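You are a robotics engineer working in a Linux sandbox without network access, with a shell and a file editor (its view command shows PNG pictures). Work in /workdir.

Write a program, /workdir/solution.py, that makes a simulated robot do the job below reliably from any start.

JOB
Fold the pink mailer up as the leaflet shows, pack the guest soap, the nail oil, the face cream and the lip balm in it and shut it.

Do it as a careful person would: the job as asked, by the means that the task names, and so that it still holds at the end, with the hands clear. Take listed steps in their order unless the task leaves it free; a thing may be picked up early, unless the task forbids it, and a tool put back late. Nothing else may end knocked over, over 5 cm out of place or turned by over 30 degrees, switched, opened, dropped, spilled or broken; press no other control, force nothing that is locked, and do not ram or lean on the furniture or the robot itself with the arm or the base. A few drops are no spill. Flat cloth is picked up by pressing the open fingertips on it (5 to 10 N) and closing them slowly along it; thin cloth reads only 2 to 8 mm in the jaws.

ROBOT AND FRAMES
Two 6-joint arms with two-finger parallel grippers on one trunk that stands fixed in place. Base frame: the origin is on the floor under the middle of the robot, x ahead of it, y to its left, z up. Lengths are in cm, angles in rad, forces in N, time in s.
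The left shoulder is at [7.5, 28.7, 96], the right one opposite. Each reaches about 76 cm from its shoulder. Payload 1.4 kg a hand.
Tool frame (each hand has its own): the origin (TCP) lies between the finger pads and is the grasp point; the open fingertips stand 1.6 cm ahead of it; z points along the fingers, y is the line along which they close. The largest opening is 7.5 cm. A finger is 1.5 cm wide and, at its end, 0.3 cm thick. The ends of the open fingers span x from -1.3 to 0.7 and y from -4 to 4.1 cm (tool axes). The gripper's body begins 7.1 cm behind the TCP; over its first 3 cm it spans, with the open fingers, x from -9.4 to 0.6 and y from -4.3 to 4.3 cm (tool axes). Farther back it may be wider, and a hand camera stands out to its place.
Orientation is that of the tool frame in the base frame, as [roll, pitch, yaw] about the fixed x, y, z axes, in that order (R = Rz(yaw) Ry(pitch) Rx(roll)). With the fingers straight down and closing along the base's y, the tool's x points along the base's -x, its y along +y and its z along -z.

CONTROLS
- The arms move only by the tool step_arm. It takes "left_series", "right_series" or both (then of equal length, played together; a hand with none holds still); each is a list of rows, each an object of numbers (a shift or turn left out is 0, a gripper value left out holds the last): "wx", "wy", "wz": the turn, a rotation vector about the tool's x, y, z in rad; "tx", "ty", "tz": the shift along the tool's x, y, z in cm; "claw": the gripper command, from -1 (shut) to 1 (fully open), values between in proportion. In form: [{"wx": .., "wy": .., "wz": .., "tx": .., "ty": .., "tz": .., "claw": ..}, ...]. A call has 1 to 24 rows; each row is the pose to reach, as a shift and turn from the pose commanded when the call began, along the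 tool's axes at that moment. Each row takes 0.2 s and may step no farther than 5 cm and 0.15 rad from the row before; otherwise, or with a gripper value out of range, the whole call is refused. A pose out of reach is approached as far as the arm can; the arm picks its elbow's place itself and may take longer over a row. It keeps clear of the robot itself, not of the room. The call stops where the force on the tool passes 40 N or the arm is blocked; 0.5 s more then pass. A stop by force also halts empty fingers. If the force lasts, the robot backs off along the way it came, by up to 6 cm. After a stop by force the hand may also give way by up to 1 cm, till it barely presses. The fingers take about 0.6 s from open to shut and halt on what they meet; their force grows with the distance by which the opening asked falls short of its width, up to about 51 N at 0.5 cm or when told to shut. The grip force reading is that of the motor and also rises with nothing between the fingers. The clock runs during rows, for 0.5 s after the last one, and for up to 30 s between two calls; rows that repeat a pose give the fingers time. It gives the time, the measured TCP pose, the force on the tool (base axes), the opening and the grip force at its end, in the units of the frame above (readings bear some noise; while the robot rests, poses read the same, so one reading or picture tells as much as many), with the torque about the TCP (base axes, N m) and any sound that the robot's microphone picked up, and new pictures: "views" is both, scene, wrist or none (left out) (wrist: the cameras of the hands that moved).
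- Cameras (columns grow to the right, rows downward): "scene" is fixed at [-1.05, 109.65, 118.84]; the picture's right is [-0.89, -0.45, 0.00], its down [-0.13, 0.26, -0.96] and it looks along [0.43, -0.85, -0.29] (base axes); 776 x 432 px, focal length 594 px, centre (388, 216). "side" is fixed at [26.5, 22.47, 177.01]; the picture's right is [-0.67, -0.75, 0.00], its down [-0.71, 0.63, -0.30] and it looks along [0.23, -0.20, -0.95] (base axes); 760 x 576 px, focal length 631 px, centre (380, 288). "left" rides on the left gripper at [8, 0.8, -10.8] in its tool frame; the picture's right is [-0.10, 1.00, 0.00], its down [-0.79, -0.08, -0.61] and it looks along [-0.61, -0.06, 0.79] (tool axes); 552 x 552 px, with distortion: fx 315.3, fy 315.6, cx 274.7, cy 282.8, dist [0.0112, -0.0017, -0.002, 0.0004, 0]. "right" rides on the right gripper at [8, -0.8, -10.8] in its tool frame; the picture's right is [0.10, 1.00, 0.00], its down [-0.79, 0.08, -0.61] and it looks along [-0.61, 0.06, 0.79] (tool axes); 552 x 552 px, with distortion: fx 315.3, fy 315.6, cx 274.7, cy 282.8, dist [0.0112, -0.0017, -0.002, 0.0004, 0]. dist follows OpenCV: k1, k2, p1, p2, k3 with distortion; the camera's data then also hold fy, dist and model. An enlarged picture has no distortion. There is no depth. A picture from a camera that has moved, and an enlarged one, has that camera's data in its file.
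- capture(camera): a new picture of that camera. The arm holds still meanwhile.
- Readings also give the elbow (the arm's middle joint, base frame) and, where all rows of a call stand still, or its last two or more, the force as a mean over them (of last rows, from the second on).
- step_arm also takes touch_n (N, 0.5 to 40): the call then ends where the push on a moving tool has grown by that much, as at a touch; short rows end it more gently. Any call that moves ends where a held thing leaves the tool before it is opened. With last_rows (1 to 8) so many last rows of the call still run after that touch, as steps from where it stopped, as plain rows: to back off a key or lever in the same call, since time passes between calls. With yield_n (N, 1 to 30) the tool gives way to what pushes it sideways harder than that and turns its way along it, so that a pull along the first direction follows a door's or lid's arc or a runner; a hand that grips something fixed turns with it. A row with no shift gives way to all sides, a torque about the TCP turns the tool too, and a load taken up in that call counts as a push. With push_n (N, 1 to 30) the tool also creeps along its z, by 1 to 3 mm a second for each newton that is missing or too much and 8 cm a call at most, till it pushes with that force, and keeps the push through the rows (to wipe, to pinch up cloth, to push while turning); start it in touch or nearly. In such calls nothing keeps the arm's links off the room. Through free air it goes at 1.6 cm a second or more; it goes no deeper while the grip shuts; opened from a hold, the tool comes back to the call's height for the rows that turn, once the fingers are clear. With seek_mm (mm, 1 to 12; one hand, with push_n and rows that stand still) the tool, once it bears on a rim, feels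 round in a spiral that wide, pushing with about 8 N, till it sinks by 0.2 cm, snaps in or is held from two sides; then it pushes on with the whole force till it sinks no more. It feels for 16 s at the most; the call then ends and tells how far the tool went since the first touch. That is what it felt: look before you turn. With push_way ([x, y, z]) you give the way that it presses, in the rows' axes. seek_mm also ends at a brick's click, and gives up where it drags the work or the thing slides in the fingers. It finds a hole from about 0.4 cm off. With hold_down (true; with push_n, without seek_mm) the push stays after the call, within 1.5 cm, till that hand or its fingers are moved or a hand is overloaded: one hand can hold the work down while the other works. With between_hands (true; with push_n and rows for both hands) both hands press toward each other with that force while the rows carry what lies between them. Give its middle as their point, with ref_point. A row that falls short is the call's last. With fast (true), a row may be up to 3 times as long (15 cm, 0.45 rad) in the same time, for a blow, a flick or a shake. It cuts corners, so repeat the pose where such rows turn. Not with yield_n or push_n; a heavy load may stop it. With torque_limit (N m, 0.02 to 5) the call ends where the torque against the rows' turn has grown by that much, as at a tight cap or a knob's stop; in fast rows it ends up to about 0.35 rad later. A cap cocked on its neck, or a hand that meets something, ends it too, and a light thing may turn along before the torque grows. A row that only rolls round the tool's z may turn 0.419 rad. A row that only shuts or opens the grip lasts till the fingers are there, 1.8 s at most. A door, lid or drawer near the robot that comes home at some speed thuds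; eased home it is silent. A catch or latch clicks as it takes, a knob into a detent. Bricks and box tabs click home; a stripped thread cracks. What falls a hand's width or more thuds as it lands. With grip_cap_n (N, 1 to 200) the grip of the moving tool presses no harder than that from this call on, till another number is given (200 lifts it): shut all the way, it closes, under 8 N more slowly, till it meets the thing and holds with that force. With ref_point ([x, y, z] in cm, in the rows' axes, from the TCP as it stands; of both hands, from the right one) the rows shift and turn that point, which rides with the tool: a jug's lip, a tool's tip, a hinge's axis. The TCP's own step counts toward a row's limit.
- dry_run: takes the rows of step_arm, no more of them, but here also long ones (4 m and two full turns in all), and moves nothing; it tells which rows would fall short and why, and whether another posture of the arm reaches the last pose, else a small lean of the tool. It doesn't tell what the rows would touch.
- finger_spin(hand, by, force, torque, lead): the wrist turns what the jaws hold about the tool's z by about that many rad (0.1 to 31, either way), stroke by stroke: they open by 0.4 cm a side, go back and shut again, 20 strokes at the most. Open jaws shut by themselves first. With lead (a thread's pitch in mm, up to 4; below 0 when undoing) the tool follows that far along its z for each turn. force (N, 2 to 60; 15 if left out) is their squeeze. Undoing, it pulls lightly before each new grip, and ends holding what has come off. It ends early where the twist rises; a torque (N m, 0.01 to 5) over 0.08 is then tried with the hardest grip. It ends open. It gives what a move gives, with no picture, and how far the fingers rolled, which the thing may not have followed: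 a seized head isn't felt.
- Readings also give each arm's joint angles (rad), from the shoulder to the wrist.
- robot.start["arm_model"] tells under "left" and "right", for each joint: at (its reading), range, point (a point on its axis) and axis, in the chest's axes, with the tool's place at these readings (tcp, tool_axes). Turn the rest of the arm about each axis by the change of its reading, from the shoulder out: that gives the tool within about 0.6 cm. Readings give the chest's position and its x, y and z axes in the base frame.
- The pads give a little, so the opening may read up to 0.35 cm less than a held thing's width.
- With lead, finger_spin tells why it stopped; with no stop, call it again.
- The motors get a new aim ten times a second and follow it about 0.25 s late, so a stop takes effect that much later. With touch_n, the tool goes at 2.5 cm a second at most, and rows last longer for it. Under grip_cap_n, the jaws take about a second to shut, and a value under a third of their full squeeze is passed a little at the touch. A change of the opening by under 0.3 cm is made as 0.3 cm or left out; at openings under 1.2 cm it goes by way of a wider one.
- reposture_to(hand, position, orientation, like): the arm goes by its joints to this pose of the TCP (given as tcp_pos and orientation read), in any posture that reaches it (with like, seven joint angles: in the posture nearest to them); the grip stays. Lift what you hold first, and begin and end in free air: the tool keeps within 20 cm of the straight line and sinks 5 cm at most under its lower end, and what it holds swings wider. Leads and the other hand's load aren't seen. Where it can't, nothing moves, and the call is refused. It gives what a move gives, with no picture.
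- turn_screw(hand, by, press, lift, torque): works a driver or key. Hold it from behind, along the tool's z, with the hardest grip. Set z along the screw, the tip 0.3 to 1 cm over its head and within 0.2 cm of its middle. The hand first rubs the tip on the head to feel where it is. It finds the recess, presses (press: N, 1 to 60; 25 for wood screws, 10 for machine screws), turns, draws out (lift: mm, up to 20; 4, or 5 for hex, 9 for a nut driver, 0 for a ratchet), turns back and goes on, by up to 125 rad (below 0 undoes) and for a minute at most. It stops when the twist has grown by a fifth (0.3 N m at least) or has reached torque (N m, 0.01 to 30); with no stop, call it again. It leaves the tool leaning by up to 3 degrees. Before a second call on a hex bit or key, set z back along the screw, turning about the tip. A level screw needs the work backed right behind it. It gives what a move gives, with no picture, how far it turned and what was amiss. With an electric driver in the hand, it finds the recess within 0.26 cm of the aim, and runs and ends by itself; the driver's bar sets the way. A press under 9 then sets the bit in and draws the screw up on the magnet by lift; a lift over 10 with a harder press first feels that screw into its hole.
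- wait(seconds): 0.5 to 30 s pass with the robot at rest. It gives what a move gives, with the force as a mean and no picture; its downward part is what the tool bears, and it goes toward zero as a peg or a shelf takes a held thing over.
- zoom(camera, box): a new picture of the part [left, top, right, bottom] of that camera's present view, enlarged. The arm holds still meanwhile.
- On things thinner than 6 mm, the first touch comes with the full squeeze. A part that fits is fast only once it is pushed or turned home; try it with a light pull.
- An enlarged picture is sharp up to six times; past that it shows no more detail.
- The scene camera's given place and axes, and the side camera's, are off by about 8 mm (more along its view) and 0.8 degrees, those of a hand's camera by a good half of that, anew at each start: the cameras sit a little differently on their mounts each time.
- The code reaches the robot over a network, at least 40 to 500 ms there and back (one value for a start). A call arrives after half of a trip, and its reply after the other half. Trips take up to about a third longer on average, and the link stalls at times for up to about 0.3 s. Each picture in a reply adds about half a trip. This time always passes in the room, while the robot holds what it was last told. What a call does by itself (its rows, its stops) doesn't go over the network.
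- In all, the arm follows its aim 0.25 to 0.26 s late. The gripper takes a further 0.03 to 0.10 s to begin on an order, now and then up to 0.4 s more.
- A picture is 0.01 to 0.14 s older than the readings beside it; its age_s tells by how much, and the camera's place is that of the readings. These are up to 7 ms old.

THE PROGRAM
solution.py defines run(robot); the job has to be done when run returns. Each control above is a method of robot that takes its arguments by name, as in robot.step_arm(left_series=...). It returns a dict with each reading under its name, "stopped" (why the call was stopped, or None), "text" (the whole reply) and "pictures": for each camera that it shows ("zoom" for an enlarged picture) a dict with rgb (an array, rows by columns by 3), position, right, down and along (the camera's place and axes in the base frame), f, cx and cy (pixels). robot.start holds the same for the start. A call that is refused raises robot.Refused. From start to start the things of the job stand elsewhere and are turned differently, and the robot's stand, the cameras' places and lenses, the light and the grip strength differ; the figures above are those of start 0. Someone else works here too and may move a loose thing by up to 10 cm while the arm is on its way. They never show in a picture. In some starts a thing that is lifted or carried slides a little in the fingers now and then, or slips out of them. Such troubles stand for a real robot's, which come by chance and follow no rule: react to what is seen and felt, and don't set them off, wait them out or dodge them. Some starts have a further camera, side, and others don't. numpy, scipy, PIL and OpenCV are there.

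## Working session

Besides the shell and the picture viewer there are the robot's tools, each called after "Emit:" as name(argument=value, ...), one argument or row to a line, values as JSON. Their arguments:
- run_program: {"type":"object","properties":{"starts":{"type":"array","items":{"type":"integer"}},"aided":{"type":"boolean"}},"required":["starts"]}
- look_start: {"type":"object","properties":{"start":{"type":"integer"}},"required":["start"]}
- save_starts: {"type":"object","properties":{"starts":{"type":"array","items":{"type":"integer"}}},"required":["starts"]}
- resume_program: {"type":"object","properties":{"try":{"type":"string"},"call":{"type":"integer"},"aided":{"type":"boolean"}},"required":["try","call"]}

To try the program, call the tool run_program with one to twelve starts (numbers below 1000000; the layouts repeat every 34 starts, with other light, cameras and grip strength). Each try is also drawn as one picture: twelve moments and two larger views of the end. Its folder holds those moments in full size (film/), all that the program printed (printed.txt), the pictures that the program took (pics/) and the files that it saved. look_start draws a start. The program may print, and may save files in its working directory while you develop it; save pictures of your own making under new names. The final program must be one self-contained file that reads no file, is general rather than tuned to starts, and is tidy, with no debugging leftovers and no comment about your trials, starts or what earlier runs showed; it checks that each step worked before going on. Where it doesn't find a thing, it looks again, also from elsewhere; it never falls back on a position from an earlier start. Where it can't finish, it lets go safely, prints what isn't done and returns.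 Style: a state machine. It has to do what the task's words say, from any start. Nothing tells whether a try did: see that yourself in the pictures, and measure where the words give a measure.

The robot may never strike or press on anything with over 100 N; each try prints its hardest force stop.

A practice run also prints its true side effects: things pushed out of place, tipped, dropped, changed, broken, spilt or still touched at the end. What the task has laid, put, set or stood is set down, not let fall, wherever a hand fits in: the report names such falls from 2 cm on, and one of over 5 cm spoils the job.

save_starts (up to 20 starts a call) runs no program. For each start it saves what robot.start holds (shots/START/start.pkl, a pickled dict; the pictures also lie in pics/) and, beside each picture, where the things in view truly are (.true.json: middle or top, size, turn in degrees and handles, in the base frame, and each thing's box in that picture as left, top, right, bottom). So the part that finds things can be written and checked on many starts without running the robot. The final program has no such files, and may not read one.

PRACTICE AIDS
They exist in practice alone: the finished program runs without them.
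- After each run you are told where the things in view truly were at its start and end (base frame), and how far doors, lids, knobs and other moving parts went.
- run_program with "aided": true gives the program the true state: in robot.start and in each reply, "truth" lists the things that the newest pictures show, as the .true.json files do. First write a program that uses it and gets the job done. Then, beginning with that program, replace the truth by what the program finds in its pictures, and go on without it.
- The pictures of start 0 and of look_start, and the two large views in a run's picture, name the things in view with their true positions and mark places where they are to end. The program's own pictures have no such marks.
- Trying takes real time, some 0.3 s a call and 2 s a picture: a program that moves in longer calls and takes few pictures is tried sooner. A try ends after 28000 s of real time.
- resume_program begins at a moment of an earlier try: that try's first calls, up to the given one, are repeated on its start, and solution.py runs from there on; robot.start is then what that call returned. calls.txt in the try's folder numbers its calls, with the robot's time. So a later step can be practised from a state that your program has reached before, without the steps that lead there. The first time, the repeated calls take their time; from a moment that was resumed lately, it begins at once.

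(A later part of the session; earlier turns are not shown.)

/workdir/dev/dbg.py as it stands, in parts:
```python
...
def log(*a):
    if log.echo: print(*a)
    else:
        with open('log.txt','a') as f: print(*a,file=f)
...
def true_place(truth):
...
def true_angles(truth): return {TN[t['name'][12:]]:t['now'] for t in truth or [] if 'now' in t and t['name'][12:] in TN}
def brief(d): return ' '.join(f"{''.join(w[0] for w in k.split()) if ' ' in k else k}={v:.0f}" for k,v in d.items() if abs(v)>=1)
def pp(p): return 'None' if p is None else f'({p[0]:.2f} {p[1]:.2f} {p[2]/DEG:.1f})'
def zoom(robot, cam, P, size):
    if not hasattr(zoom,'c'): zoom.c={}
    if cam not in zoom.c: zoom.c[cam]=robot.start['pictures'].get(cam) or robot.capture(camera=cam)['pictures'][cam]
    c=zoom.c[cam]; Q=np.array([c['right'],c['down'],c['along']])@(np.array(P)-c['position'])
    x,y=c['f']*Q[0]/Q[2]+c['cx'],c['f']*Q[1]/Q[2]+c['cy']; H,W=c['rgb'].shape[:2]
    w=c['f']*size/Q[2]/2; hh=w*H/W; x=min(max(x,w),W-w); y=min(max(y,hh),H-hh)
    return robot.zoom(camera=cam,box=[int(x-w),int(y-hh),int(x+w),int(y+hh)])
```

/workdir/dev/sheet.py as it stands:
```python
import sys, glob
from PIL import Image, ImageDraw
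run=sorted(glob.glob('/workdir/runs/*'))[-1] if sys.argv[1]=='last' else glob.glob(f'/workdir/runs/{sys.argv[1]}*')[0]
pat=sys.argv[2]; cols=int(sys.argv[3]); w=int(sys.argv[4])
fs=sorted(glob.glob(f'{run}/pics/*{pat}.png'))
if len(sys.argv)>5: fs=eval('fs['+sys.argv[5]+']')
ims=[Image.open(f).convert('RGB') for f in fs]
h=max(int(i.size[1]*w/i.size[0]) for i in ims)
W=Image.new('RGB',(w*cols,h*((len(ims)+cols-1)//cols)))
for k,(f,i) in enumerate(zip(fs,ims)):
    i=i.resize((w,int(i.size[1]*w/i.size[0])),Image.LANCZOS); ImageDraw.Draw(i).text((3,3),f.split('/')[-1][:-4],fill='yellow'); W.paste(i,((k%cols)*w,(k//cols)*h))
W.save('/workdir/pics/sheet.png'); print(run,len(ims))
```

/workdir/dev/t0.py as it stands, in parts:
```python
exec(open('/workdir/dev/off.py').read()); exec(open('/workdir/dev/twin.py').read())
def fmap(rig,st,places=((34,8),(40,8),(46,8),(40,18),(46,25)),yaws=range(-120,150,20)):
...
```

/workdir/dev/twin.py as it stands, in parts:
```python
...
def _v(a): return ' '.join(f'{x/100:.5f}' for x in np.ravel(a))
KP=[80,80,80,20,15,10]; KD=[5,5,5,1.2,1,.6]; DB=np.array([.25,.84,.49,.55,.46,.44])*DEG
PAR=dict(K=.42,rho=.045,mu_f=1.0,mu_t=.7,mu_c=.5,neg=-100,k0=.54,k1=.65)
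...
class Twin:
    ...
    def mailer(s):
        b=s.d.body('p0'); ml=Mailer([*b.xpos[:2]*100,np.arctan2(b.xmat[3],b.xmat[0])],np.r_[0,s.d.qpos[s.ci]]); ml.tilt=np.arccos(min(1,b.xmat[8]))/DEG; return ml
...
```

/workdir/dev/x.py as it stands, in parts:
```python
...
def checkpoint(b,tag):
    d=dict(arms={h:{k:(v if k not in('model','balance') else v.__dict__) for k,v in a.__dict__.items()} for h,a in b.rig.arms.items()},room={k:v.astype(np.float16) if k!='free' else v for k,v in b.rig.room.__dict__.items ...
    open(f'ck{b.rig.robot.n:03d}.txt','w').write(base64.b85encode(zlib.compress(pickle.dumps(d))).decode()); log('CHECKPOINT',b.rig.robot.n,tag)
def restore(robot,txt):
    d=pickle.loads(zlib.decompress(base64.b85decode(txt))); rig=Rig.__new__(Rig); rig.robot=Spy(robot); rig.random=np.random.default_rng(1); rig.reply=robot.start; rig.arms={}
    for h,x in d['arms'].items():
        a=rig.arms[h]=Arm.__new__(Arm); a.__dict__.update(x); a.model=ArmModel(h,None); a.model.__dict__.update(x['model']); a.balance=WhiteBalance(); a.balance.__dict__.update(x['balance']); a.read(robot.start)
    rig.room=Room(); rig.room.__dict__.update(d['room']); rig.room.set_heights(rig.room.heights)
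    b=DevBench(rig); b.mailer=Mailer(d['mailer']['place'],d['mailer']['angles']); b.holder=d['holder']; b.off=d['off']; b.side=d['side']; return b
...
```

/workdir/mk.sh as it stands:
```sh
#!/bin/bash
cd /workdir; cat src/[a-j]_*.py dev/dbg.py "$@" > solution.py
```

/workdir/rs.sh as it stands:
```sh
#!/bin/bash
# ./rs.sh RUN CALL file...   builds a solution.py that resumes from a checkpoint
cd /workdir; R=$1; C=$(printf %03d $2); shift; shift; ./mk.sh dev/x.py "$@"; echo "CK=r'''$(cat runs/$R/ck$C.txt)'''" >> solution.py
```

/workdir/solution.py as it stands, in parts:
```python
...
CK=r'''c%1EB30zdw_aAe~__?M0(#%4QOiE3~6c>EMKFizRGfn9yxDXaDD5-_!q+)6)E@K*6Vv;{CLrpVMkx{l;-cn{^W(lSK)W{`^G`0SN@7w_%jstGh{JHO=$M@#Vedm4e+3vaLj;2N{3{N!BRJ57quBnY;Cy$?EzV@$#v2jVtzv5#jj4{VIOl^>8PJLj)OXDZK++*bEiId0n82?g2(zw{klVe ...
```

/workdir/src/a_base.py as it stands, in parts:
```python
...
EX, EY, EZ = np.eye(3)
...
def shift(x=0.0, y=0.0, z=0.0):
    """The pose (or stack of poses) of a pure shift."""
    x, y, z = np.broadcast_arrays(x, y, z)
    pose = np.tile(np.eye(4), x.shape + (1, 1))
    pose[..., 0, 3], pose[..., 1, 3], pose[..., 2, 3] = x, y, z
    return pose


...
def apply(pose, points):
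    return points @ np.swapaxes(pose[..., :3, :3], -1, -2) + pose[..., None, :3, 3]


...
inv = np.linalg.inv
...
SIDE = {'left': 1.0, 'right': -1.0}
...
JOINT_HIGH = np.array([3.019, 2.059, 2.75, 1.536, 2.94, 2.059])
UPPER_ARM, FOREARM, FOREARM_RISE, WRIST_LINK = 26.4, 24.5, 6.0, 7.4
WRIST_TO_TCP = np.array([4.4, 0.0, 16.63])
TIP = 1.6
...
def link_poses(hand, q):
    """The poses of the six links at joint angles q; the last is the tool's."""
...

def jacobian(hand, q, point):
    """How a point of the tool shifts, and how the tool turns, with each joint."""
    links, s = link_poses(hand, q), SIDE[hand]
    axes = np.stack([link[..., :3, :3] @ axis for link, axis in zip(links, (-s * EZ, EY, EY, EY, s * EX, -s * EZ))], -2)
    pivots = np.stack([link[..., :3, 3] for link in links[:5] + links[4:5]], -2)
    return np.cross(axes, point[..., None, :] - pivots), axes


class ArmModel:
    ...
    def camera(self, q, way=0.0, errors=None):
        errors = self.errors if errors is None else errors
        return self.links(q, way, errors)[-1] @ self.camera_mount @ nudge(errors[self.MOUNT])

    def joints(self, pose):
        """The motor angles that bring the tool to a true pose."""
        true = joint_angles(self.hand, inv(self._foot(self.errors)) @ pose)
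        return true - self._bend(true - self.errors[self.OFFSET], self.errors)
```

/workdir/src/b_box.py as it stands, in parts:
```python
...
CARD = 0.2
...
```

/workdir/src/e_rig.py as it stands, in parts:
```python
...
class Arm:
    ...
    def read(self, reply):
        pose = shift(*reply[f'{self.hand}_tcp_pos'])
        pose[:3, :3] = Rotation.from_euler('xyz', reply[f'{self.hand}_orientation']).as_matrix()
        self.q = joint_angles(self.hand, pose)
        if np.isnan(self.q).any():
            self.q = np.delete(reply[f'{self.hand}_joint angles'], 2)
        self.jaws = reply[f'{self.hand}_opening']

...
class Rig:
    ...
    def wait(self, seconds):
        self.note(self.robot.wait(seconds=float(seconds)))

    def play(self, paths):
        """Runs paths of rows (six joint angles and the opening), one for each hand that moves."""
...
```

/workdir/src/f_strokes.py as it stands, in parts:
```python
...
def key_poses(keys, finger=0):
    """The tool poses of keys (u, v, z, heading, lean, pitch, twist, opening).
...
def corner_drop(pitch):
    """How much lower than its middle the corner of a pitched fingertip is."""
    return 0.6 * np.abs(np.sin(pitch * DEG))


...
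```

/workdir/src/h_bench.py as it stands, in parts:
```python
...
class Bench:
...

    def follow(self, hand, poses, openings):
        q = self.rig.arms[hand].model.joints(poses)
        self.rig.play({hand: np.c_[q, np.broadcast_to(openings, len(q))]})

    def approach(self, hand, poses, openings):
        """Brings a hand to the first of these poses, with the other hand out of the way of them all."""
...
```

View /workdir/pics/leaf.png

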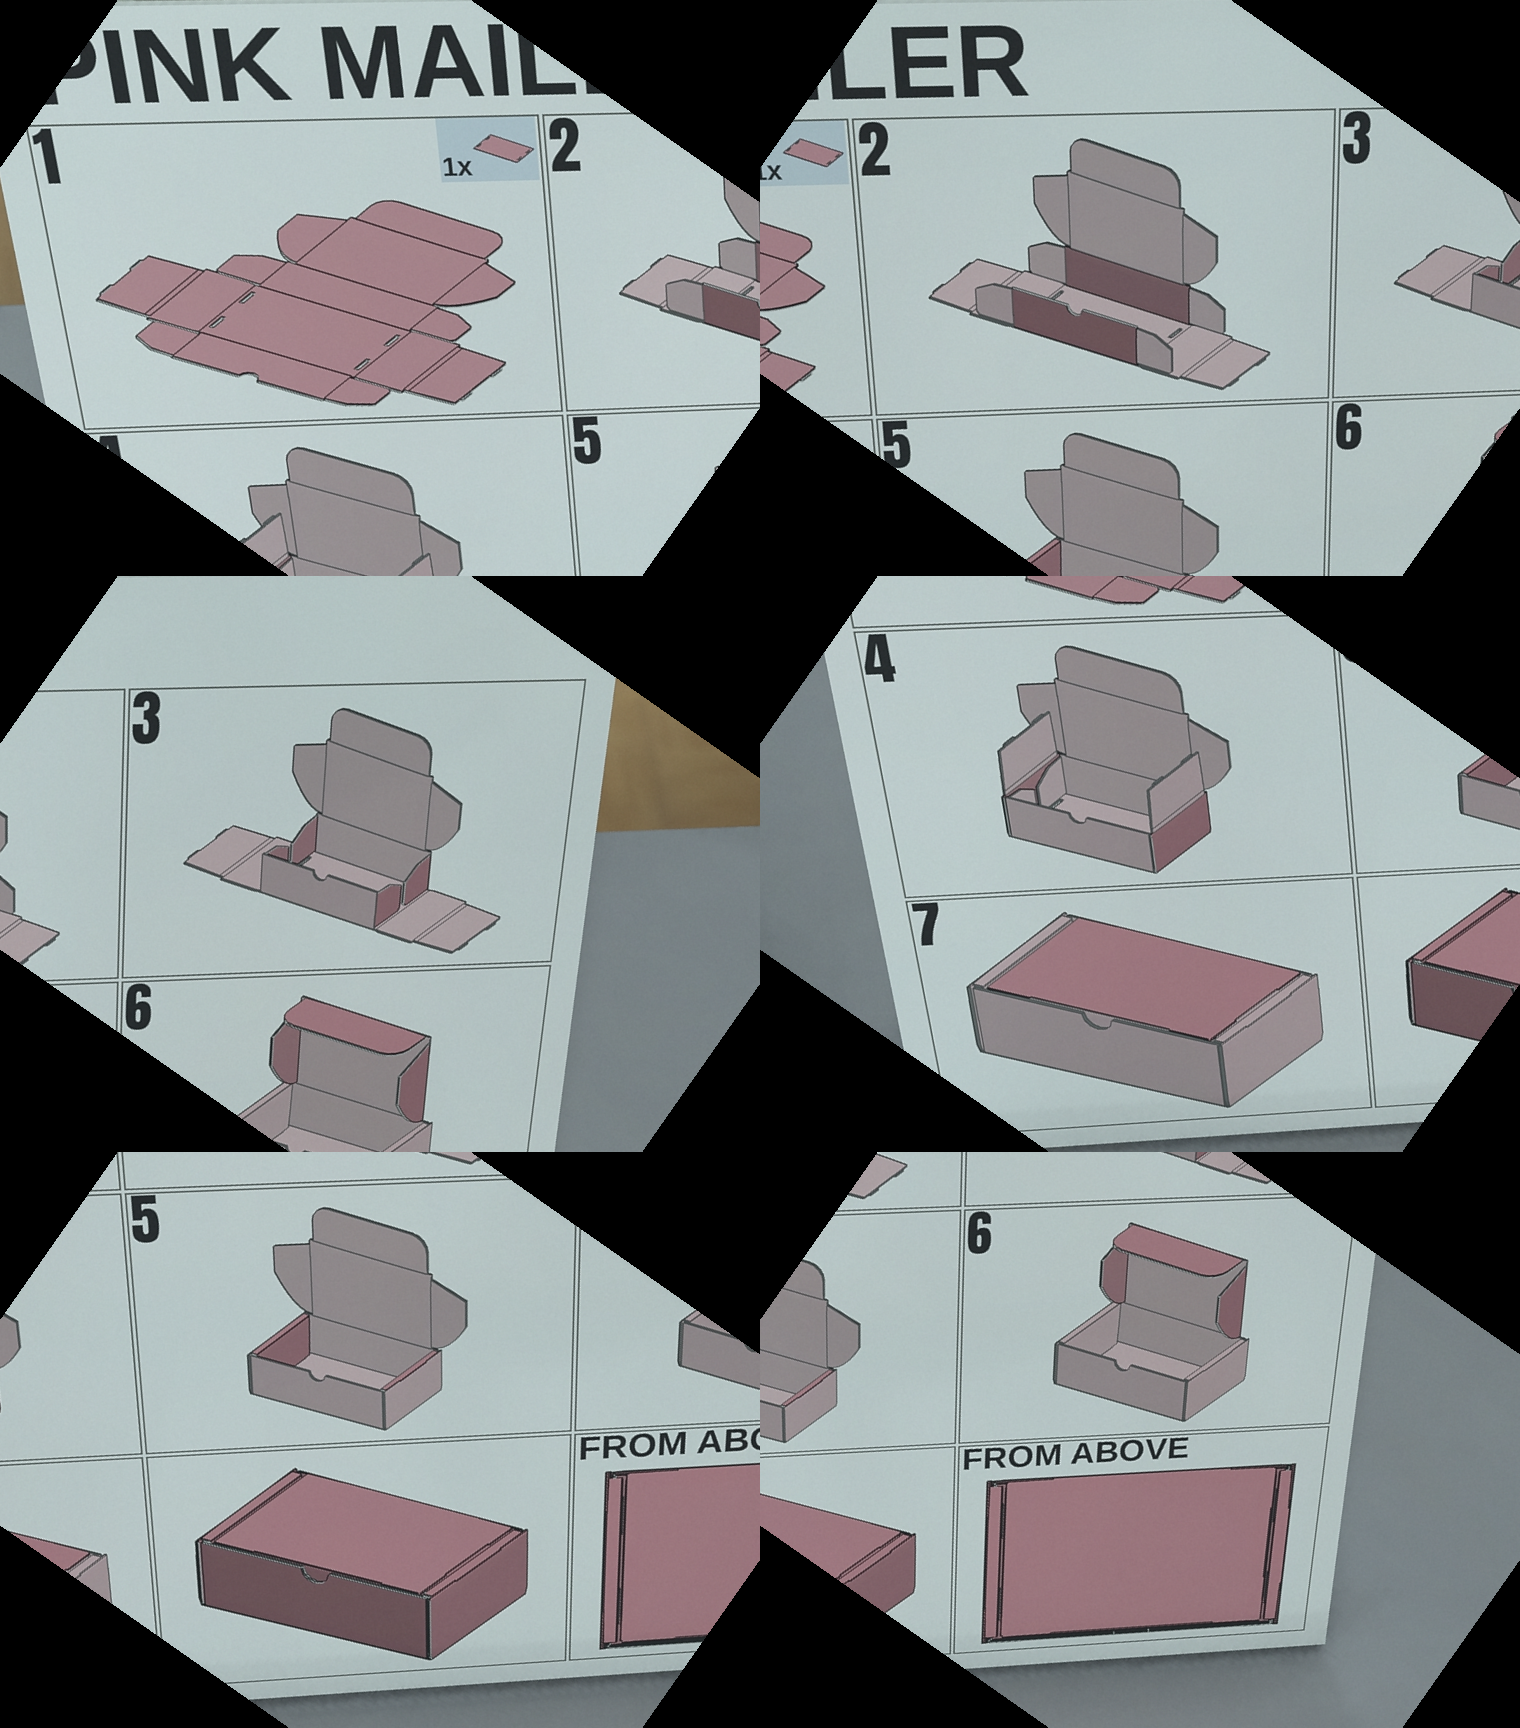

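View /workdir/pics/grip.png

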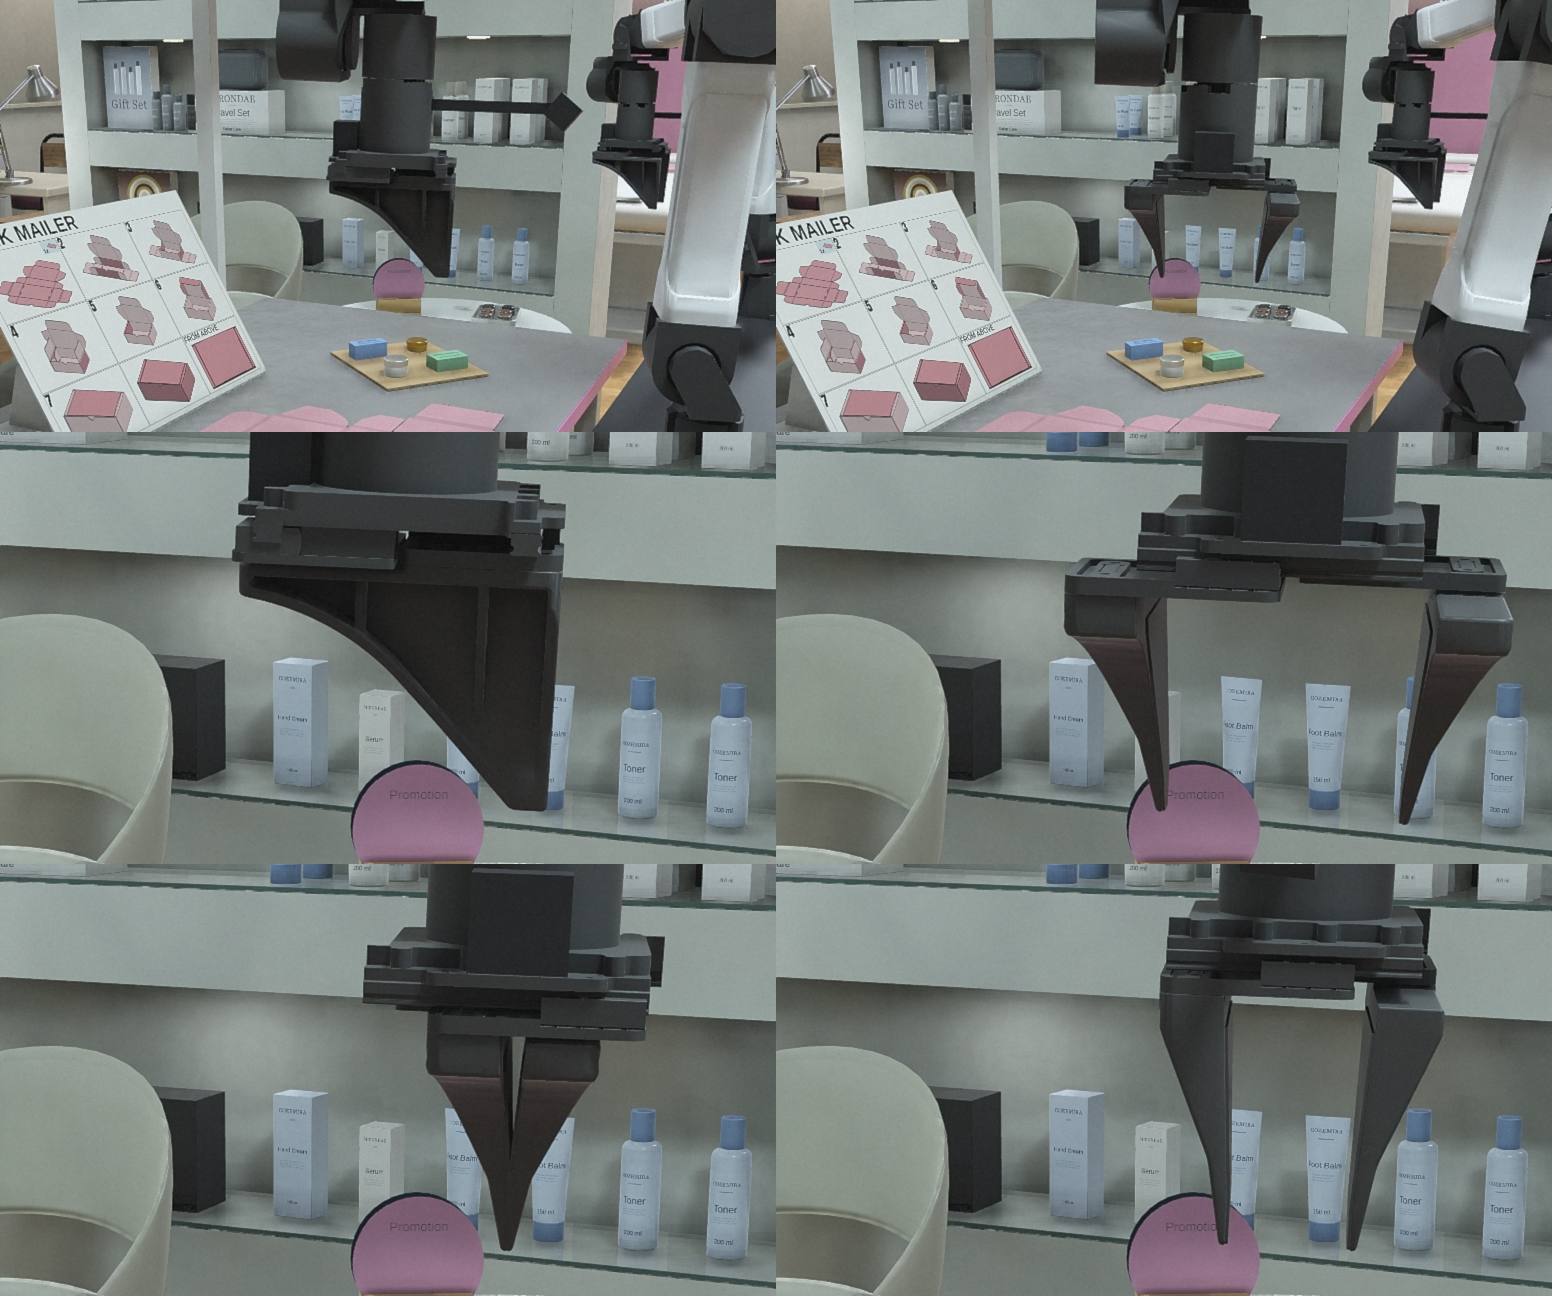

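```bash
cd /workdir && python - <<'E'
import re
def sub(f,a,b,n=1):
    s=open(f).read(); assert a in s,(f,a); open(f,'w').write(s.replace(a,b) if n==0 else s.replace(a,b,n))
open('dev/ed.py','w').write('''def sub(f,a,b,n=1):
    import glob
    f=f if '/' in f else glob.glob(f'/workdir/src/{f}_*.py')[0]
    s=open(f).read(); assert a in s,(f,a); open(f,'w').write(s.replace(a,b) if n==0 else s.replace(a,b,n))
def block(f,head,new):
    """replace the def/class that starts with head"""
    import glob,re
    f=f if '/' in f else glob.glob(f'/workdir/src/{f}_*.py')[0]
    L=open(f).read().split('\\n'); i=[k for k,l in enumerate(L) if l.lstrip().startswith(head)]; assert len(i)==1,(f,head,i); i=i[0]
    ind=len(L[i])-len(L[i].lstrip()); j=i+1
    while j<len(L) and (not L[j].strip() or len(L[j])-len(L[j].lstrip())>ind): j+=1
    while not L[j-1].strip(): j-=1
    if not new:
        while j<len(L) and not L[j].strip(): j+=1
    open(f,'w').write('\\n'.join(L[:i]+(new.strip('\\n').split('\\n') if new else [])+L[j:]))
''')
exec(open('dev/ed.py').read())
block('a','def jacobian','''
def yielding(hand, q, force):
    """How far the soft joints give when the fingertips push with a force (N)."""
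    links, s = link_poses(hand, q), SIDE[hand]
    axes = np.stack([link[..., :3, :3] @ axis for link, axis in zip(links, (-s * EZ, EY, EY, EY, s * EX, -s * EZ))], -2)
    pivots = np.stack([link[..., :3, 3] for link in links[:5] + links[4:5]], -2)
    moves = np.cross(axes, apply(links[5], TIP * EZ[None]) - pivots)
    return (moves * np.asarray(force)[..., None, :]).sum(-1) / JOINT_STIFFNESS
''')
sub('a',"UPPER_ARM, FOREARM,","JOINT_STIFFNESS = np.array([7000, 7000, 7500, 1100, 1100, 900])  # N cm for each rad\nUPPER_ARM, FOREARM,")
sub('dev/twin.py',"KP=[80,80,80,20,15,10]; KD=[5,5,5,1.2,1,.6]","KP=[70,70,75,11,11,9]; KD=[5,5,5,1.,1,.6]")
block('h','def follow','''
    def follow(self, hand, poses, openings, forces=(0, 0, 0)):
        q = self.rig.arms[hand].model.joints(poses)
        self.rig.play({hand: np.c_[q + yielding(hand, q, forces), np.broadcast_to(openings, len(q))]})
''')
E
cat > dev/f3.py <<'E'
def main(robot):
    b=restore(robot,CK); rig=b.rig; r=rig.robot; M=b.mailer.pose; R=M[:3,:3]
    def tip(h,f=0): a=rig.arms[h]; return apply(inv(M)@a.pose,np.array([[0,f*a.jaws/2,TIP]]))[0]
    key=np.array([4,-5,CARD+.3,60,0,-30,0,6.]); P=M@key_poses(key); h='right'
    b.approach(h,shift(z=np.r_[3.,0])@P,6); b.holder=h
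    b.follow(h,shift(z=np.r_[2,1,.5,.2,0,0,0,0,0,0,0])@P,6,-np.r_[0,0,0,0,1,3,6,9,12,15,15][:,None]*EZ); log('hold',tip(h),rig.reply['right_wrist_force'])
    h='left'; K=lambda u,z: np.array([u,3.,z,90,12,0,180,5.]); last=[K(-12.1,3),np.zeros(3)]
    b.approach(h,M@key_poses(np.array([last[0]]),1),5)
    def go(u,z,F,n,look=False):
        k=K(u,z); b.follow(h,M@key_poses(np.linspace(last[0],k,n+1)[1:],1),5,np.linspace(last[1],F,n+1)[1:]@R.T); last[:]=k,np.array(F)
        log((u,z,F),'tip',tip(h,-1),'hold',tip('right'),rig.reply['left_wrist_force'])
        if look: t=zoom(r,'scene',apply(M,np.array([[-9,3,1.]]))[0],22)['truth']; log('   ',pp(true_place(t)),brief(true_angles(t)))
    go(-12.05,.5,(0,0,0),4,True); go(-12,-.1,(0,0,-1),4); go(-11.4,-.1,(5,0,-1),5,True)
    go(-11.4,0,(5,0,0),5,True); go(-11.4,.3,(5,0,0),5,True); go(-11.3,1,(5,0,0),5,True); go(-11,2,(4,0,0),5,True); go(-10.3,3,(3,0,0),5,True); go(-9,3.5,(2,0,0),5,True); go(-7,4,(2,0,0),5,True)
E
./rs.sh 013_start4 43 dev/f3.py
```

```text
(no output)
```

Emit:
resume_program(
  try="013_start4",
  call=43,
  aided=true,
)

```text
start 4: the program ran to its end; ended at 108 s after 23 calls; force stops 0; side effects: gift is still touched; gift back is still touched; picture: runs/019_start4/film.png
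truly, at the start (base frame, cm): pink mailer middle [42.2, 14.6, 74.1], turned -95.0 degrees; guest soap middle [43.9, -30.7, 75.6], turned 105.0 degrees; pink mailer inside top [42.6, 14.6, 74.3], turned -95.0 degrees; nail oil middle [51.5, -20.0, 75.8], turned 105.0 degrees; face cream middle [41.7, -22.2, 75.9], turned 105.0 degrees; lip balm middle [53.7, -28.4, 75.4], turned 105.0 degrees; pink mailer front wall middle [33.7, 15.3, 74.1], turned to 0.0 degrees (shut 90.0, open 0.0); pink mailer right front ear middle [32.9, 3.8, 74.1], turned to -0.0 degrees (shut 90.0, open 0.0); pink mailer right outer wall middle [41.3, 2.4, 74.1], turned to -0.0 degrees (shut 90.0, open 0.0); pink mailer right wall top middle [41.0, -0.9, 74.1], turned to 0.0 degrees (shut 90.0, open 0.0); pink mailer left front ear middle [34.8, 26.7, 74.1], turned to -0.0 degrees (shut 90.0, open 0.0); pink mailer right inner wall middle [40.7, -4.0, 74.1], turned to 0.0 degrees (shut 90.0, open 0.0); pink mailer back wall middle [50.8, 13.9, 74.1], turned to -0.0 degrees (shut 90.0, open 0.0); pink mailer right back ear middle [49.7, 2.5, 74.1], turned to 0.0 degrees (shut 90.0, open 0.0); pink mailer left outer wall middle [43.2, 26.8, 74.1], turned to -0.0 degrees (shut 90.0, open 0.0); pink mailer left wall top middle [43.5, 30.0, 74.1], turned to 0.0 degrees (shut 90.0, open 0.0)
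truly, at the end (base frame, cm): pink mailer middle [42.3, 14.6, 74.2], turned -95.0 degrees; guest soap middle [43.9, -30.7, 75.6], turned 105.0 degrees; pink mailer inside top [42.7, 14.6, 74.3], turned -95.0 degrees; nail oil middle [51.5, -20.0, 75.8], turned 105.0 degrees; face cream middle [41.7, -22.2, 75.9], turned 105.0 degrees; lip balm middle [53.7, -28.4, 75.4], turned 105.0 degrees; pink mailer right outer wall middle [41.2, 2.4, 74.2], turned to 0.0 degrees (shut 90.0, open 0.0); pink mailer front wall middle [33.9, 15.4, 74.2], turned to 0.5 degrees (shut 90.0, open 0.0); pink mailer right back ear middle [49.7, 2.4, 74.1], turned to 0.0 degrees (shut 90.0, open 0.0); pink mailer back wall middle [50.9, 13.9, 74.1], turned to -0.0 degrees (shut 90.0, open 0.0); pink mailer right wall top middle [41.0, -0.8, 74.2], turned to -0.0 degrees (shut 90.0, open 0.0); pink mailer left front ear middle [35.0, 26.8, 74.2], turned to 0.0 degrees (shut 90.0, open 0.0); pink mailer left outer wall middle [43.4, 26.8, 74.2], turned to -0.0 degrees (shut 90.0, open 0.0); pink mailer right front ear middle [32.9, 3.9, 74.2], turned to -0.0 degrees (shut 90.0, open 0.0); pink mailer right inner wall middle [40.7, -4.0, 74.2], turned to -0.0 degrees (shut 90.0, open 0.0); pink mailer right lid wing middle [58.4, 2.8, 74.1], turned to 0.0 degrees (shut 90.0, open 0.0)
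truly, parts that move: pink mailer front wall turns from 90 (shut) to 0 (open) degrees: 0 at the start, 0 to 3.6 on the way, 0.5 at the end; pink mailer right front ear turns from 90 (shut) to 0 (open) degrees: -0 at the start, -0 to -0 on the way, -0 at the end; pink mailer right outer wall turns from 90 (shut) to 0 (open) degrees: -0 at the start, -0 to -0 on the way, 0 at the end; pink mailer right wall top turns from 90 (shut) to 0 (open) degrees: 0 at the start, 0 to 0 on the way, -0 at the end; pink mailer left front ear turns from 90 (shut) to 0 (open) degrees: -0 at the start, -0 to -0 on the way, 0 at the end; pink mailer right inner wall turns from 90 (shut) to 0 (open) degrees: 0 at the start, 0 to 0 on the way, -0 at the end; pink mailer back wall turns from 90 (shut) to 0 (open) degrees: -0 at the start, -0 to -0 on the way, -0 at the end; pink mailer right back ear turns from 90 (shut) to 0 (open) degrees: 0 at the start, 0 to 0 on the way, 0 at the end
```

```bash
cd /workdir && cat > lg.sh <<'E'
#!/bin/bash
cd /workdir; N=$(ls runs | tail -1 | cut -c1-3); for d in runs/${1:-$N}_*; do echo "== $d"; cat $d/log.txt; done
E
chmod +x lg.sh; ./lg.sh; python dev/sheet.py last zoom 3 400
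```

```text
== runs/019_start4
hold [ 3.37 -5.53 -0.26] [-0.7, -1.0, 19.5]
(-12.05, 0.5, (0, 0, 0)) tip [-12.09   2.97   0.41] hold [ 3.37 -5.53 -0.26] [-0.9, -0.3, 2.0]
    (42.24 14.58 -4.6) 
(-12, -0.1, (0, 0, -1)) tip [-12.32   2.99  -0.15] hold [ 3.37 -5.53 -0.26] [-0.7, -0.1, 5.9]
(-11.4, -0.1, (5, 0, -1)) tip [-11.07   3.06  -0.07] hold [ 3.37 -5.51 -0.25] [-4.5, 0.2, 0.4]
    (42.30 14.60 -5.0) 
(-11.4, 0, (5, 0, 0)) tip [-11.03   3.1    0.06] hold [ 3.42 -5.51 -0.24] [-3.5, 0.3, -2.4]
    (42.34 14.60 -5.2) 
(-11.4, 0.3, (5, 0, 0)) tip [-11.05   3.11   0.31] hold [ 3.42 -5.51 -0.24] [-3.1, -0.6, -2.4]
    (42.34 14.60 -5.2) front=4
(-11.3, 1, (5, 0, 0)) tip [-8.51  2.28  1.89] hold [ 3.4  -5.51 -0.24] [-0.4, -0.3, -1.7]
    (42.34 14.60 -5.2) 
(-11, 2, (4, 0, 0)) tip [-8.09  2.1   2.84] hold [ 3.41 -5.51 -0.24] [0.6, 0.4, -0.9]
    (42.34 14.60 -5.2) 
(-10.3, 3, (3, 0, 0)) tip [-8.17  2.39  3.51] hold [ 3.41 -5.51 -0.24] [0.6, -1.0, -0.7]
    (42.34 14.60 -5.2) 
(-9, 3.5, (2, 0, 0)) tip [-7.92  2.81  3.81] hold [ 3.4  -5.51 -0.24] [-3.6, 1.2, 0.2]
    (42.34 14.60 -5.2) 
   [call 22 ] left hand out of reach, approached as far as the arm can: row 4 (row 4: the arm would meet the other arm; short by 0.6 cm and 0.0 rad)
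(-7, 4, (2, 0, 0)) tip [-7.71  3.22  3.98] hold [ 3.4  -5.5  -0.23] [-2.2, 1.4, 0.8]
    (42.34 14.60 -5.2) 
/workdir/runs/019_start4 9
```

View /workdir/pics/sheet.png

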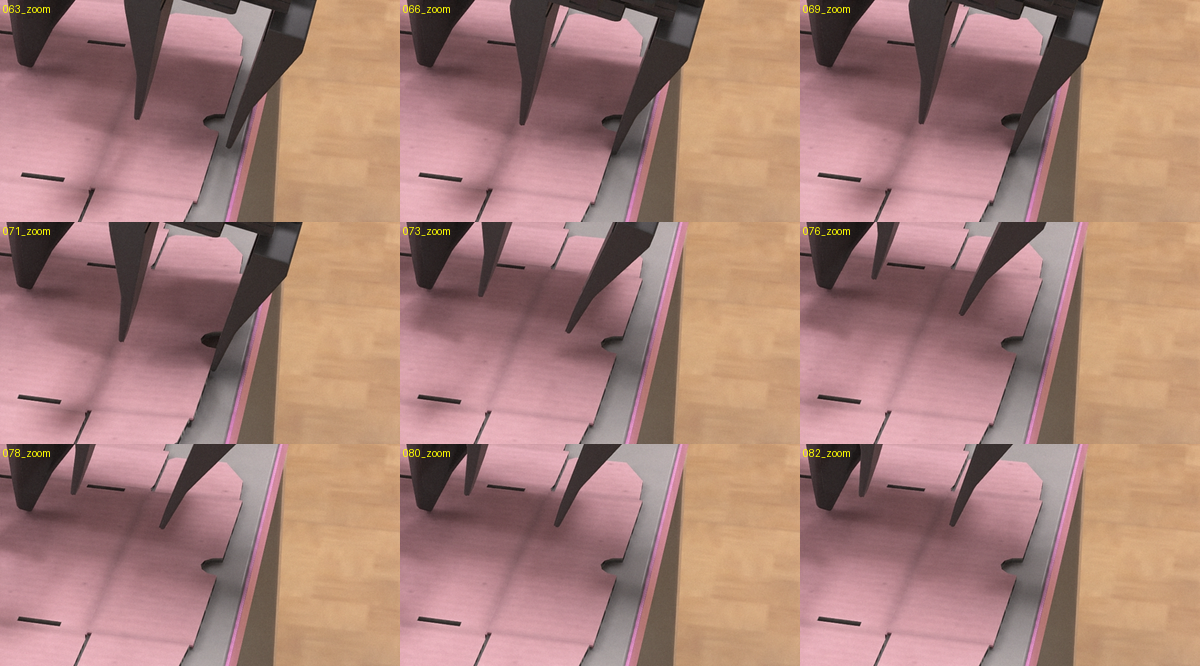

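```bash
cd /workdir && cat > dev/f3.py <<'E'
def main(robot):
    b=restore(robot,CK); rig=b.rig; r=rig.robot; M=b.mailer.pose; R=M[:3,:3]
    def tip(h,f=0): a=rig.arms[h]; return apply(inv(M)@a.pose,np.array([[0,f*a.jaws/2,TIP]]))[0]
    key=np.array([5,-5,CARD+.3,60,0,-30,0,7.]); P=M@key_poses(key); h='right'
    b.approach(h,shift(z=np.r_[3.,0])@P,7); b.holder=h
    b.follow(h,shift(z=np.r_[2,1,.5,.2,0,0,0,0,0,0,0])@P,7,-np.r_[0,0,0,0,1,3,6,9,12,15,15][:,None]*EZ); log('hold',tip(h),rig.reply['right_wrist_force']); checkpoint(b,'held')
    h='left'
    for F,D,lean,pitch,op in ((5,1,12,0,5),(3,1,12,0,5),(2,.5,12,0,5),(5,3,12,0,5),(3,1,5,0,5),(3,1,25,0,5),(3,1,40,0,5),(3,1,12,25,5),(3,1,12,-25,5),(3,1,12,0,0),(3,1,30,0,0),(3,1,-10,0,0)):
        c=corner_drop(pitch); e=-11.43-(.3 if op==0 else 0)
        rows=[(e-.5,2,0,0),(e-.5,1,0,0),(e-.45,.4,0,0),(e-.4,0,0,0),(e-.3,-.1,0,D),(e,-.1,F/2,D),(e,-.1,F,D),(e,-.1,F,D),(e,-.1,F,D),(e,-.1,F,D/2),(e,0,F,0),(e,.5,F,0),(e+.05,1,F,.1*F)]
        K=np.array([(u,3,z+c,90,lean,pitch,180,op) for u,z,_,_ in rows]); Fs=np.array([(f,0,-d) for _,_,f,d in rows])@R.T; Ps=M@key_poses(K,1)
        try:
            b.approach(h,Ps,op); b.follow(h,Ps[:9],op,Fs[:9]); t0=tip(h,-1); b.follow(h,Ps[9:],op,Fs[9:]); us=[tip(h,-1)]; t1=r.t
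            A=true_angles(zoom(r,'scene',apply(M,np.array([[-10.5,3,1.]]))[0],9)['truth'])
            for k in range(6):
                if us[-1][0]>t0[0]+.6: break
                rig.wait(.5); us.append(tip(h,-1))
            log((F,D,lean,pitch,op),'engaged',t0-[e,3,c],'u',np.array(us)[:,0]-e,'z',round(us[0][2]-c,2),'angle',A.get('front'),f'{r.t-t1:.1f}s')
            b.follow(h,Ps[:1],op)
        except Trouble as x: log((F,D,lean,pitch,op),x)
E
./rs.sh 013_start4 43 dev/f3.py
```

```text
(no output)
```

Emit:
resume_program(
  try="013_start4",
  call=43,
  aided=true,
)

```text
start 4: the program ran to its end; ended at 208 s after 104 calls; force stops 0; side effects: gift is still touched; gift back is still touched; picture: runs/020_start4/film.png
truly, at the start (base frame, cm): pink mailer middle [42.2, 14.6, 74.1], turned -95.0 degrees; guest soap middle [43.9, -30.7, 75.6], turned 105.0 degrees; pink mailer inside top [42.6, 14.6, 74.3], turned -95.0 degrees; nail oil middle [51.5, -20.0, 75.8], turned 105.0 degrees; face cream middle [41.7, -22.2, 75.9], turned 105.0 degrees; lip balm middle [53.7, -28.4, 75.4], turned 105.0 degrees; pink mailer front wall middle [33.7, 15.3, 74.1], turned to 0.0 degrees (shut 90.0, open 0.0); pink mailer right front ear middle [32.9, 3.8, 74.1], turned to -0.0 degrees (shut 90.0, open 0.0); pink mailer right outer wall middle [41.3, 2.4, 74.1], turned to -0.0 degrees (shut 90.0, open 0.0); pink mailer right wall top middle [41.0, -0.9, 74.1], turned to 0.0 degrees (shut 90.0, open 0.0); pink mailer left front ear middle [34.8, 26.7, 74.1], turned to -0.0 degrees (shut 90.0, open 0.0); pink mailer right inner wall middle [40.7, -4.0, 74.1], turned to 0.0 degrees (shut 90.0, open 0.0); pink mailer back wall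 middle [50.8, 13.9, 74.1], turned to -0.0 degrees (shut 90.0, open 0.0); pink mailer right back ear middle [49.7, 2.5, 74.1], turned to 0.0 degrees (shut 90.0, open 0.0); pink mailer left outer wall middle [43.2, 26.8, 74.1], turned to -0.0 degrees (shut 90.0, open 0.0); pink mailer left wall top middle [43.5, 30.0, 74.1], turned to 0.0 degrees (shut 90.0, open 0.0)
truly, at the end (base frame, cm): pink mailer middle [42.4, 14.6, 74.1], turned -95.0 degrees; guest soap middle [43.9, -30.7, 75.6], turned 105.0 degrees; pink mailer inside top [42.8, 14.6, 74.3], turned -95.0 degrees; nail oil middle [51.5, -20.0, 75.8], turned 105.0 degrees; face cream middle [41.7, -22.2, 75.9], turned 105.0 degrees; lip balm middle [53.7, -28.4, 75.4], turned 105.0 degrees; pink mailer right back ear middle [49.7, 2.4, 74.2], turned to 0.0 degrees (shut 90.0, open 0.0); pink mailer back wall middle [51.0, 13.8, 74.1], turned to -0.0 degrees (shut 90.0, open 0.0); pink mailer right outer wall middle [41.3, 2.4, 74.2], turned to 0.0 degrees (shut 90.0, open 0.0); pink mailer front wall middle [33.9, 15.4, 74.2], turned to -0.0 degrees (shut 90.0, open 0.0); pink mailer left front ear middle [35.1, 26.9, 74.2], turned to 0.0 degrees (shut 90.0, open 0.0); pink mailer right wall top middle [41.0, -0.8, 74.2], turned to -0.0 degrees (shut 90.0, open 0.0); pink mailer right lid wing middle [58.4, 2.7, 74.2], turned to 0.0 degrees (shut 90.0, open 0.0); pink mailer right inner wall middle [40.7, -3.9, 74.2], turned to -0.0 degrees (shut 90.0, open 0.0); pink mailer lid middle [59.3, 13.0, 74.1], turned to 0.0 degrees (shut 90.0, open 0.0); pink mailer right front ear middle [33.0, 4.0, 74.2], turned to 0.0 degrees (shut 90.0, open 0.0)
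truly, parts that move: pink mailer front wall turns from 90 (shut) to 0 (open) degrees: 0 at the start, 0 to 0.1 on the way, -0 at the end; pink mailer right front ear turns from 90 (shut) to 0 (open) degrees: -0 at the start, -0 to -0 on the way, 0 at the end; pink mailer right outer wall turns from 90 (shut) to 0 (open) degrees: -0 at the start, -0 to -0 on the way, 0 at the end; pink mailer right wall top turns from 90 (shut) to 0 (open) degrees: 0 at the start, 0 to 0 on the way, -0 at the end; pink mailer left front ear turns from 90 (shut) to 0 (open) degrees: -0 at the start, -0 to -0 on the way, 0 at the end; pink mailer right inner wall turns from 90 (shut) to 0 (open) degrees: 0 at the start, 0 to 0 on the way, -0 at the end; pink mailer back wall turns from 90 (shut) to 0 (open) degrees: -0 at the start, -0 to -0 on the way, -0 at the end; pink mailer right back ear turns from 90 (shut) to 0 (open) degrees: 0 at the start, 0 to 0 on the way, 0 at the end
```

```bash
cd /workdir && ./lg.sh; python dev/sheet.py last zoom 4 330
```

```text
== runs/020_start4
hold [ 4.42 -5.52 -0.25] [-0.1, -0.7, 19.1]
CHECKPOINT 2 held
(5, 1, 12, 0, 5) engaged [ 3.53 -1.22  0.9 ] u [3.67 3.67 3.67 3.67 3.67 3.67 3.67] z 2.02 angle -0.0 7.3s
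(3, 1, 12, 0, 5) engaged [0.25 0.08 0.04] u [2.11] z 1.57 angle -0.0 0.0s
(2, 0.5, 12, 0, 5) engaged [0.22 0.1  0.07] u [1.28] z 1.31 angle -0.0 0.0s
(5, 3, 12, 0, 5) engaged [0.36 0.03 0.01] u [3.05] z 1.96 angle -0.0 0.0s
   [call 31 ] left hand out of reach, approached as far as the arm can: row 6 (row 6: the arm would meet the other arm; short by 1.8 cm and 0.052 rad)
(3, 1, 5, 0, 5) engaged [-0.47 -0.01 -0.24] u [-1.11 -1.11 -1.11 -1.11 -1.11 -1.11 -1.11] z 0.24 angle -0.0 7.1s
(3, 1, 25, 0, 5) engaged [ 1.85 -0.73  0.85] u [1.83 1.85 1.85 1.85 1.85 1.85 1.85] z 1.8 angle -0.0 7.0s
(3, 1, 40, 0, 5) the left arm cannot reach
(3, 1, 12, 25, 5) engaged [0.32 0.15 0.08] u [2.54] z 1.75 angle -0.0 0.0s
   [call 58 ] left hand out of reach, approached as far as the arm can: row 8 (row 8: the arm would meet the other arm; short by 1.1 cm and 0.052 rad)
   [call 60 ] left hand out of reach, approached as far as the arm can: row 4 (row 4: the arm would meet the other arm; short by 0.6 cm and 0.017 rad)
(3, 1, 12, -25, 5) engaged [-2.74  1.69  3.27] u [-3.11 -3.1  -3.1  -3.1  -3.1  -3.1  -3.1 ] z 3.92 angle -0.0 7.0s
(3, 1, 12, 0, 0) engaged [ 2.09 -0.73  0.64] u [2.05 2.04 2.04 2.04 2.04 2.04 2.04] z 1.64 angle -0.0 7.0s
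(3, 1, 30, 0, 0) engaged [ 1.34 -0.69  0.59] u [1.59 1.56 1.56 1.56 1.56 1.56 1.56] z 1.8 angle -0.0 7.0s
   [call 93 ] left hand out of reach, approached as far as the arm can: row 7 (row 7: the arm would meet the other arm; short by 1.1 cm and 0.052 rad)
   [call 95 ] left hand out of reach, approached as far as the arm can: row 6 (row 6: the arm would meet the other arm; short by 1.8 cm and 0.052 rad)
(3, 1, -10, 0, 0) engaged [0.2  0.83 0.15] u [-0.59 -0.58 -0.58 -0.58 -0.58 -0.58 -0.58] z 0.71 angle -0.0 7.1s
/workdir/runs/020_start4 11
```

```bash
cd /workdir && cat >> dev/dbg.py <<'E'
def hzoom(rig,h,P,size):
    a=rig.arms[h]; c=rig.robot.start['pictures'].get(h) or dict(f=315,cx=276,cy=276); Q=apply(inv(a.model.camera(a.q,a.way)),np.array([P]))[0]
    x,y=c['f']*Q[0]/Q[2]+c['cx'],c['f']*Q[1]/Q[2]+c['cy']; w=c['f']*size/Q[2]/2; x,y=np.clip([x,y],w,552-w)
    return rig.robot.zoom(camera=h,box=[int(x-w),int(y-w),int(x+w),int(y+w)])
E
cat > dev/f3.py <<'E'
def main(robot):
    b=restore(robot,CK); rig=b.rig; r=rig.robot; M=b.mailer.pose; R=M[:3,:3]
    def tip(h,f=0): a=rig.arms[h]; return apply(inv(M)@a.pose,np.array([[0,f*a.jaws/2,TIP]]))[0]
    key=np.array([8,-5,CARD+.3,60,0,-30,0,7.]); P=M@key_poses(key); h='right'
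    b.approach(h,shift(z=np.r_[3.,0])@P,7); b.holder=h
    b.follow(h,shift(z=np.r_[2,1,.5,.2,0,0,0,0,0,0,0])@P,7,-np.r_[0,0,0,0,1,3,6,9,12,15,18][:,None]*EZ); log('hold',tip(h),rig.reply['right_wrist_force']); checkpoint(b,'held')
    h='left'
    for F,D,lean,pitch,op in ((3,3,12,0,3),(3,3,25,0,3),(6,3,12,0,3)):
        c=corner_drop(pitch); e=-11.43-(.3 if op==0 else 0)
        rows=[(e-.5,2,0,0),(e-.5,1,0,0),(e-.45,.4,0,0),(e-.4,0,0,0),(e-.3,-.1,0,D),(e,-.1,F/2,D),(e,-.1,F,D),(e,-.1,F,D),(e,-.1,F,D)]+[(e,z,F,0) for z in (0,.2,.4,.6,.8,1,1.3,1.6)]
        K=np.array([(u,3,z+c,90,lean,pitch,180,op) for u,z,_,_ in rows]); Fs=np.array([(f,0,-d) for _,_,f,d in rows])@R.T; Ps=M@key_poses(K,1)
        b.approach(h,Ps,op); b.follow(h,Ps[:8],op,Fs[:8]); log((F,D,lean,pitch,op))
        for k in range(8,len(K)):
            b.follow(h,Ps[k:k+1],op,Fs[k:k+1]); t=tip(h,-1); f=rig.reply['left_wrist_force']
            if t[0]>e+1: break
            A=true_angles(hzoom(rig,h,apply(M,t[None])[0],4.5)['truth']); log('  ',rows[k][1],t-[e,3,c],A.get('front'),f)
        b.follow(h,Ps[:1],op)
E
./rs.sh 013_start4 43 dev/f3.py
```

```text
(no output)
```

Emit:
resume_program(
  try="013_start4",
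  call=43,
  aided=true,
)

```text
start 4: the program ran to its end; ended at 112 s after 26 calls; force stops 0; side effects: gift is still touched; gift back is still touched; picture: runs/021_start4/film.png
truly, at the start (base frame, cm): pink mailer middle [42.2, 14.6, 74.1], turned -95.0 degrees; guest soap middle [43.9, -30.7, 75.6], turned 105.0 degrees; pink mailer inside top [42.6, 14.6, 74.3], turned -95.0 degrees; nail oil middle [51.5, -20.0, 75.8], turned 105.0 degrees; face cream middle [41.7, -22.2, 75.9], turned 105.0 degrees; lip balm middle [53.7, -28.4, 75.4], turned 105.0 degrees; pink mailer front wall middle [33.7, 15.3, 74.1], turned to 0.0 degrees (shut 90.0, open 0.0); pink mailer right front ear middle [32.9, 3.8, 74.1], turned to -0.0 degrees (shut 90.0, open 0.0); pink mailer right outer wall middle [41.3, 2.4, 74.1], turned to -0.0 degrees (shut 90.0, open 0.0); pink mailer right wall top middle [41.0, -0.9, 74.1], turned to 0.0 degrees (shut 90.0, open 0.0); pink mailer left front ear middle [34.8, 26.7, 74.1], turned to -0.0 degrees (shut 90.0, open 0.0); pink mailer right inner wall middle [40.7, -4.0, 74.1], turned to 0.0 degrees (shut 90.0, open 0.0); pink mailer back wall middle [50.8, 13.9, 74.1], turned to -0.0 degrees (shut 90.0, open 0.0); pink mailer right back ear middle [49.7, 2.5, 74.1], turned to 0.0 degrees (shut 90.0, open 0.0); pink mailer left outer wall middle [43.2, 26.8, 74.1], turned to -0.0 degrees (shut 90.0, open 0.0); pink mailer left wall top middle [43.5, 30.0, 74.1], turned to 0.0 degrees (shut 90.0, open 0.0)
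truly, at the end (base frame, cm): pink mailer middle [42.3, 14.6, 74.2], turned -95.0 degrees; guest soap middle [43.9, -30.7, 75.6], turned 105.0 degrees; pink mailer inside top [42.7, 14.6, 74.3], turned -95.0 degrees; nail oil middle [51.5, -20.0, 75.8], turned 105.0 degrees; face cream middle [41.7, -22.2, 75.9], turned 105.0 degrees; lip balm middle [53.7, -28.4, 75.4], turned 105.0 degrees; pink mailer front wall middle [33.8, 15.3, 74.2], turned to 0.1 degrees (shut 90.0, open 0.0); pink mailer right back ear middle [49.7, 2.5, 74.2], turned to 0.0 degrees (shut 90.0, open 0.0); pink mailer back wall middle [50.8, 13.9, 74.1], turned to -0.0 degrees (shut 90.0, open 0.0); pink mailer left front ear middle [34.8, 26.7, 74.2], turned to -0.0 degrees (shut 90.0, open 0.0); pink mailer right outer wall middle [41.3, 2.4, 74.2], turned to 0.0 degrees (shut 90.0, open 0.0); pink mailer right lid wing middle [58.4, 2.9, 74.2], turned to 0.0 degrees (shut 90.0, open 0.0); pink mailer lid middle [59.2, 13.2, 74.1], turned to 0.0 degrees (shut 90.0, open 0.0); pink mailer right wall top middle [41.0, -0.8, 74.2], turned to -0.0 degrees (shut 90.0, open 0.0); pink mailer right inner wall middle [40.7, -4.0, 74.2], turned to -0.0 degrees (shut 90.0, open 0.0); pink mailer left outer wall middle [43.3, 26.8, 74.2], turned to 0.0 degrees (shut 90.0, open 0.0)
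truly, parts that move: pink mailer front wall turns from 90 (shut) to 0 (open) degrees: 0 at the start, 0 to 1 on the way, 0.1 at the end; pink mailer right front ear turns from 90 (shut) to 0 (open) degrees: -0 at the start, -0 to -0 on the way, -0 at the end; pink mailer right outer wall turns from 90 (shut) to 0 (open) degrees: -0 at the start, -0 to -0 on the way, 0 at the end; pink mailer right wall top turns from 90 (shut) to 0 (open) degrees: 0 at the start, 0 to 0 on the way, -0 at the end; pink mailer left front ear turns from 90 (shut) to 0 (open) degrees: -0 at the start, -0 to -0 on the way, -0 at the end; pink mailer right inner wall turns from 90 (shut) to 0 (open) degrees: 0 at the start, 0 to 0 on the way, -0 at the end; pink mailer back wall turns from 90 (shut) to 0 (open) degrees: -0 at the start, -0 to -0 on the way, -0 at the end; pink mailer right back ear turns from 90 (shut) to 0 (open) degrees: 0 at the start, 0 to 0 on the way, 0 at the end
```

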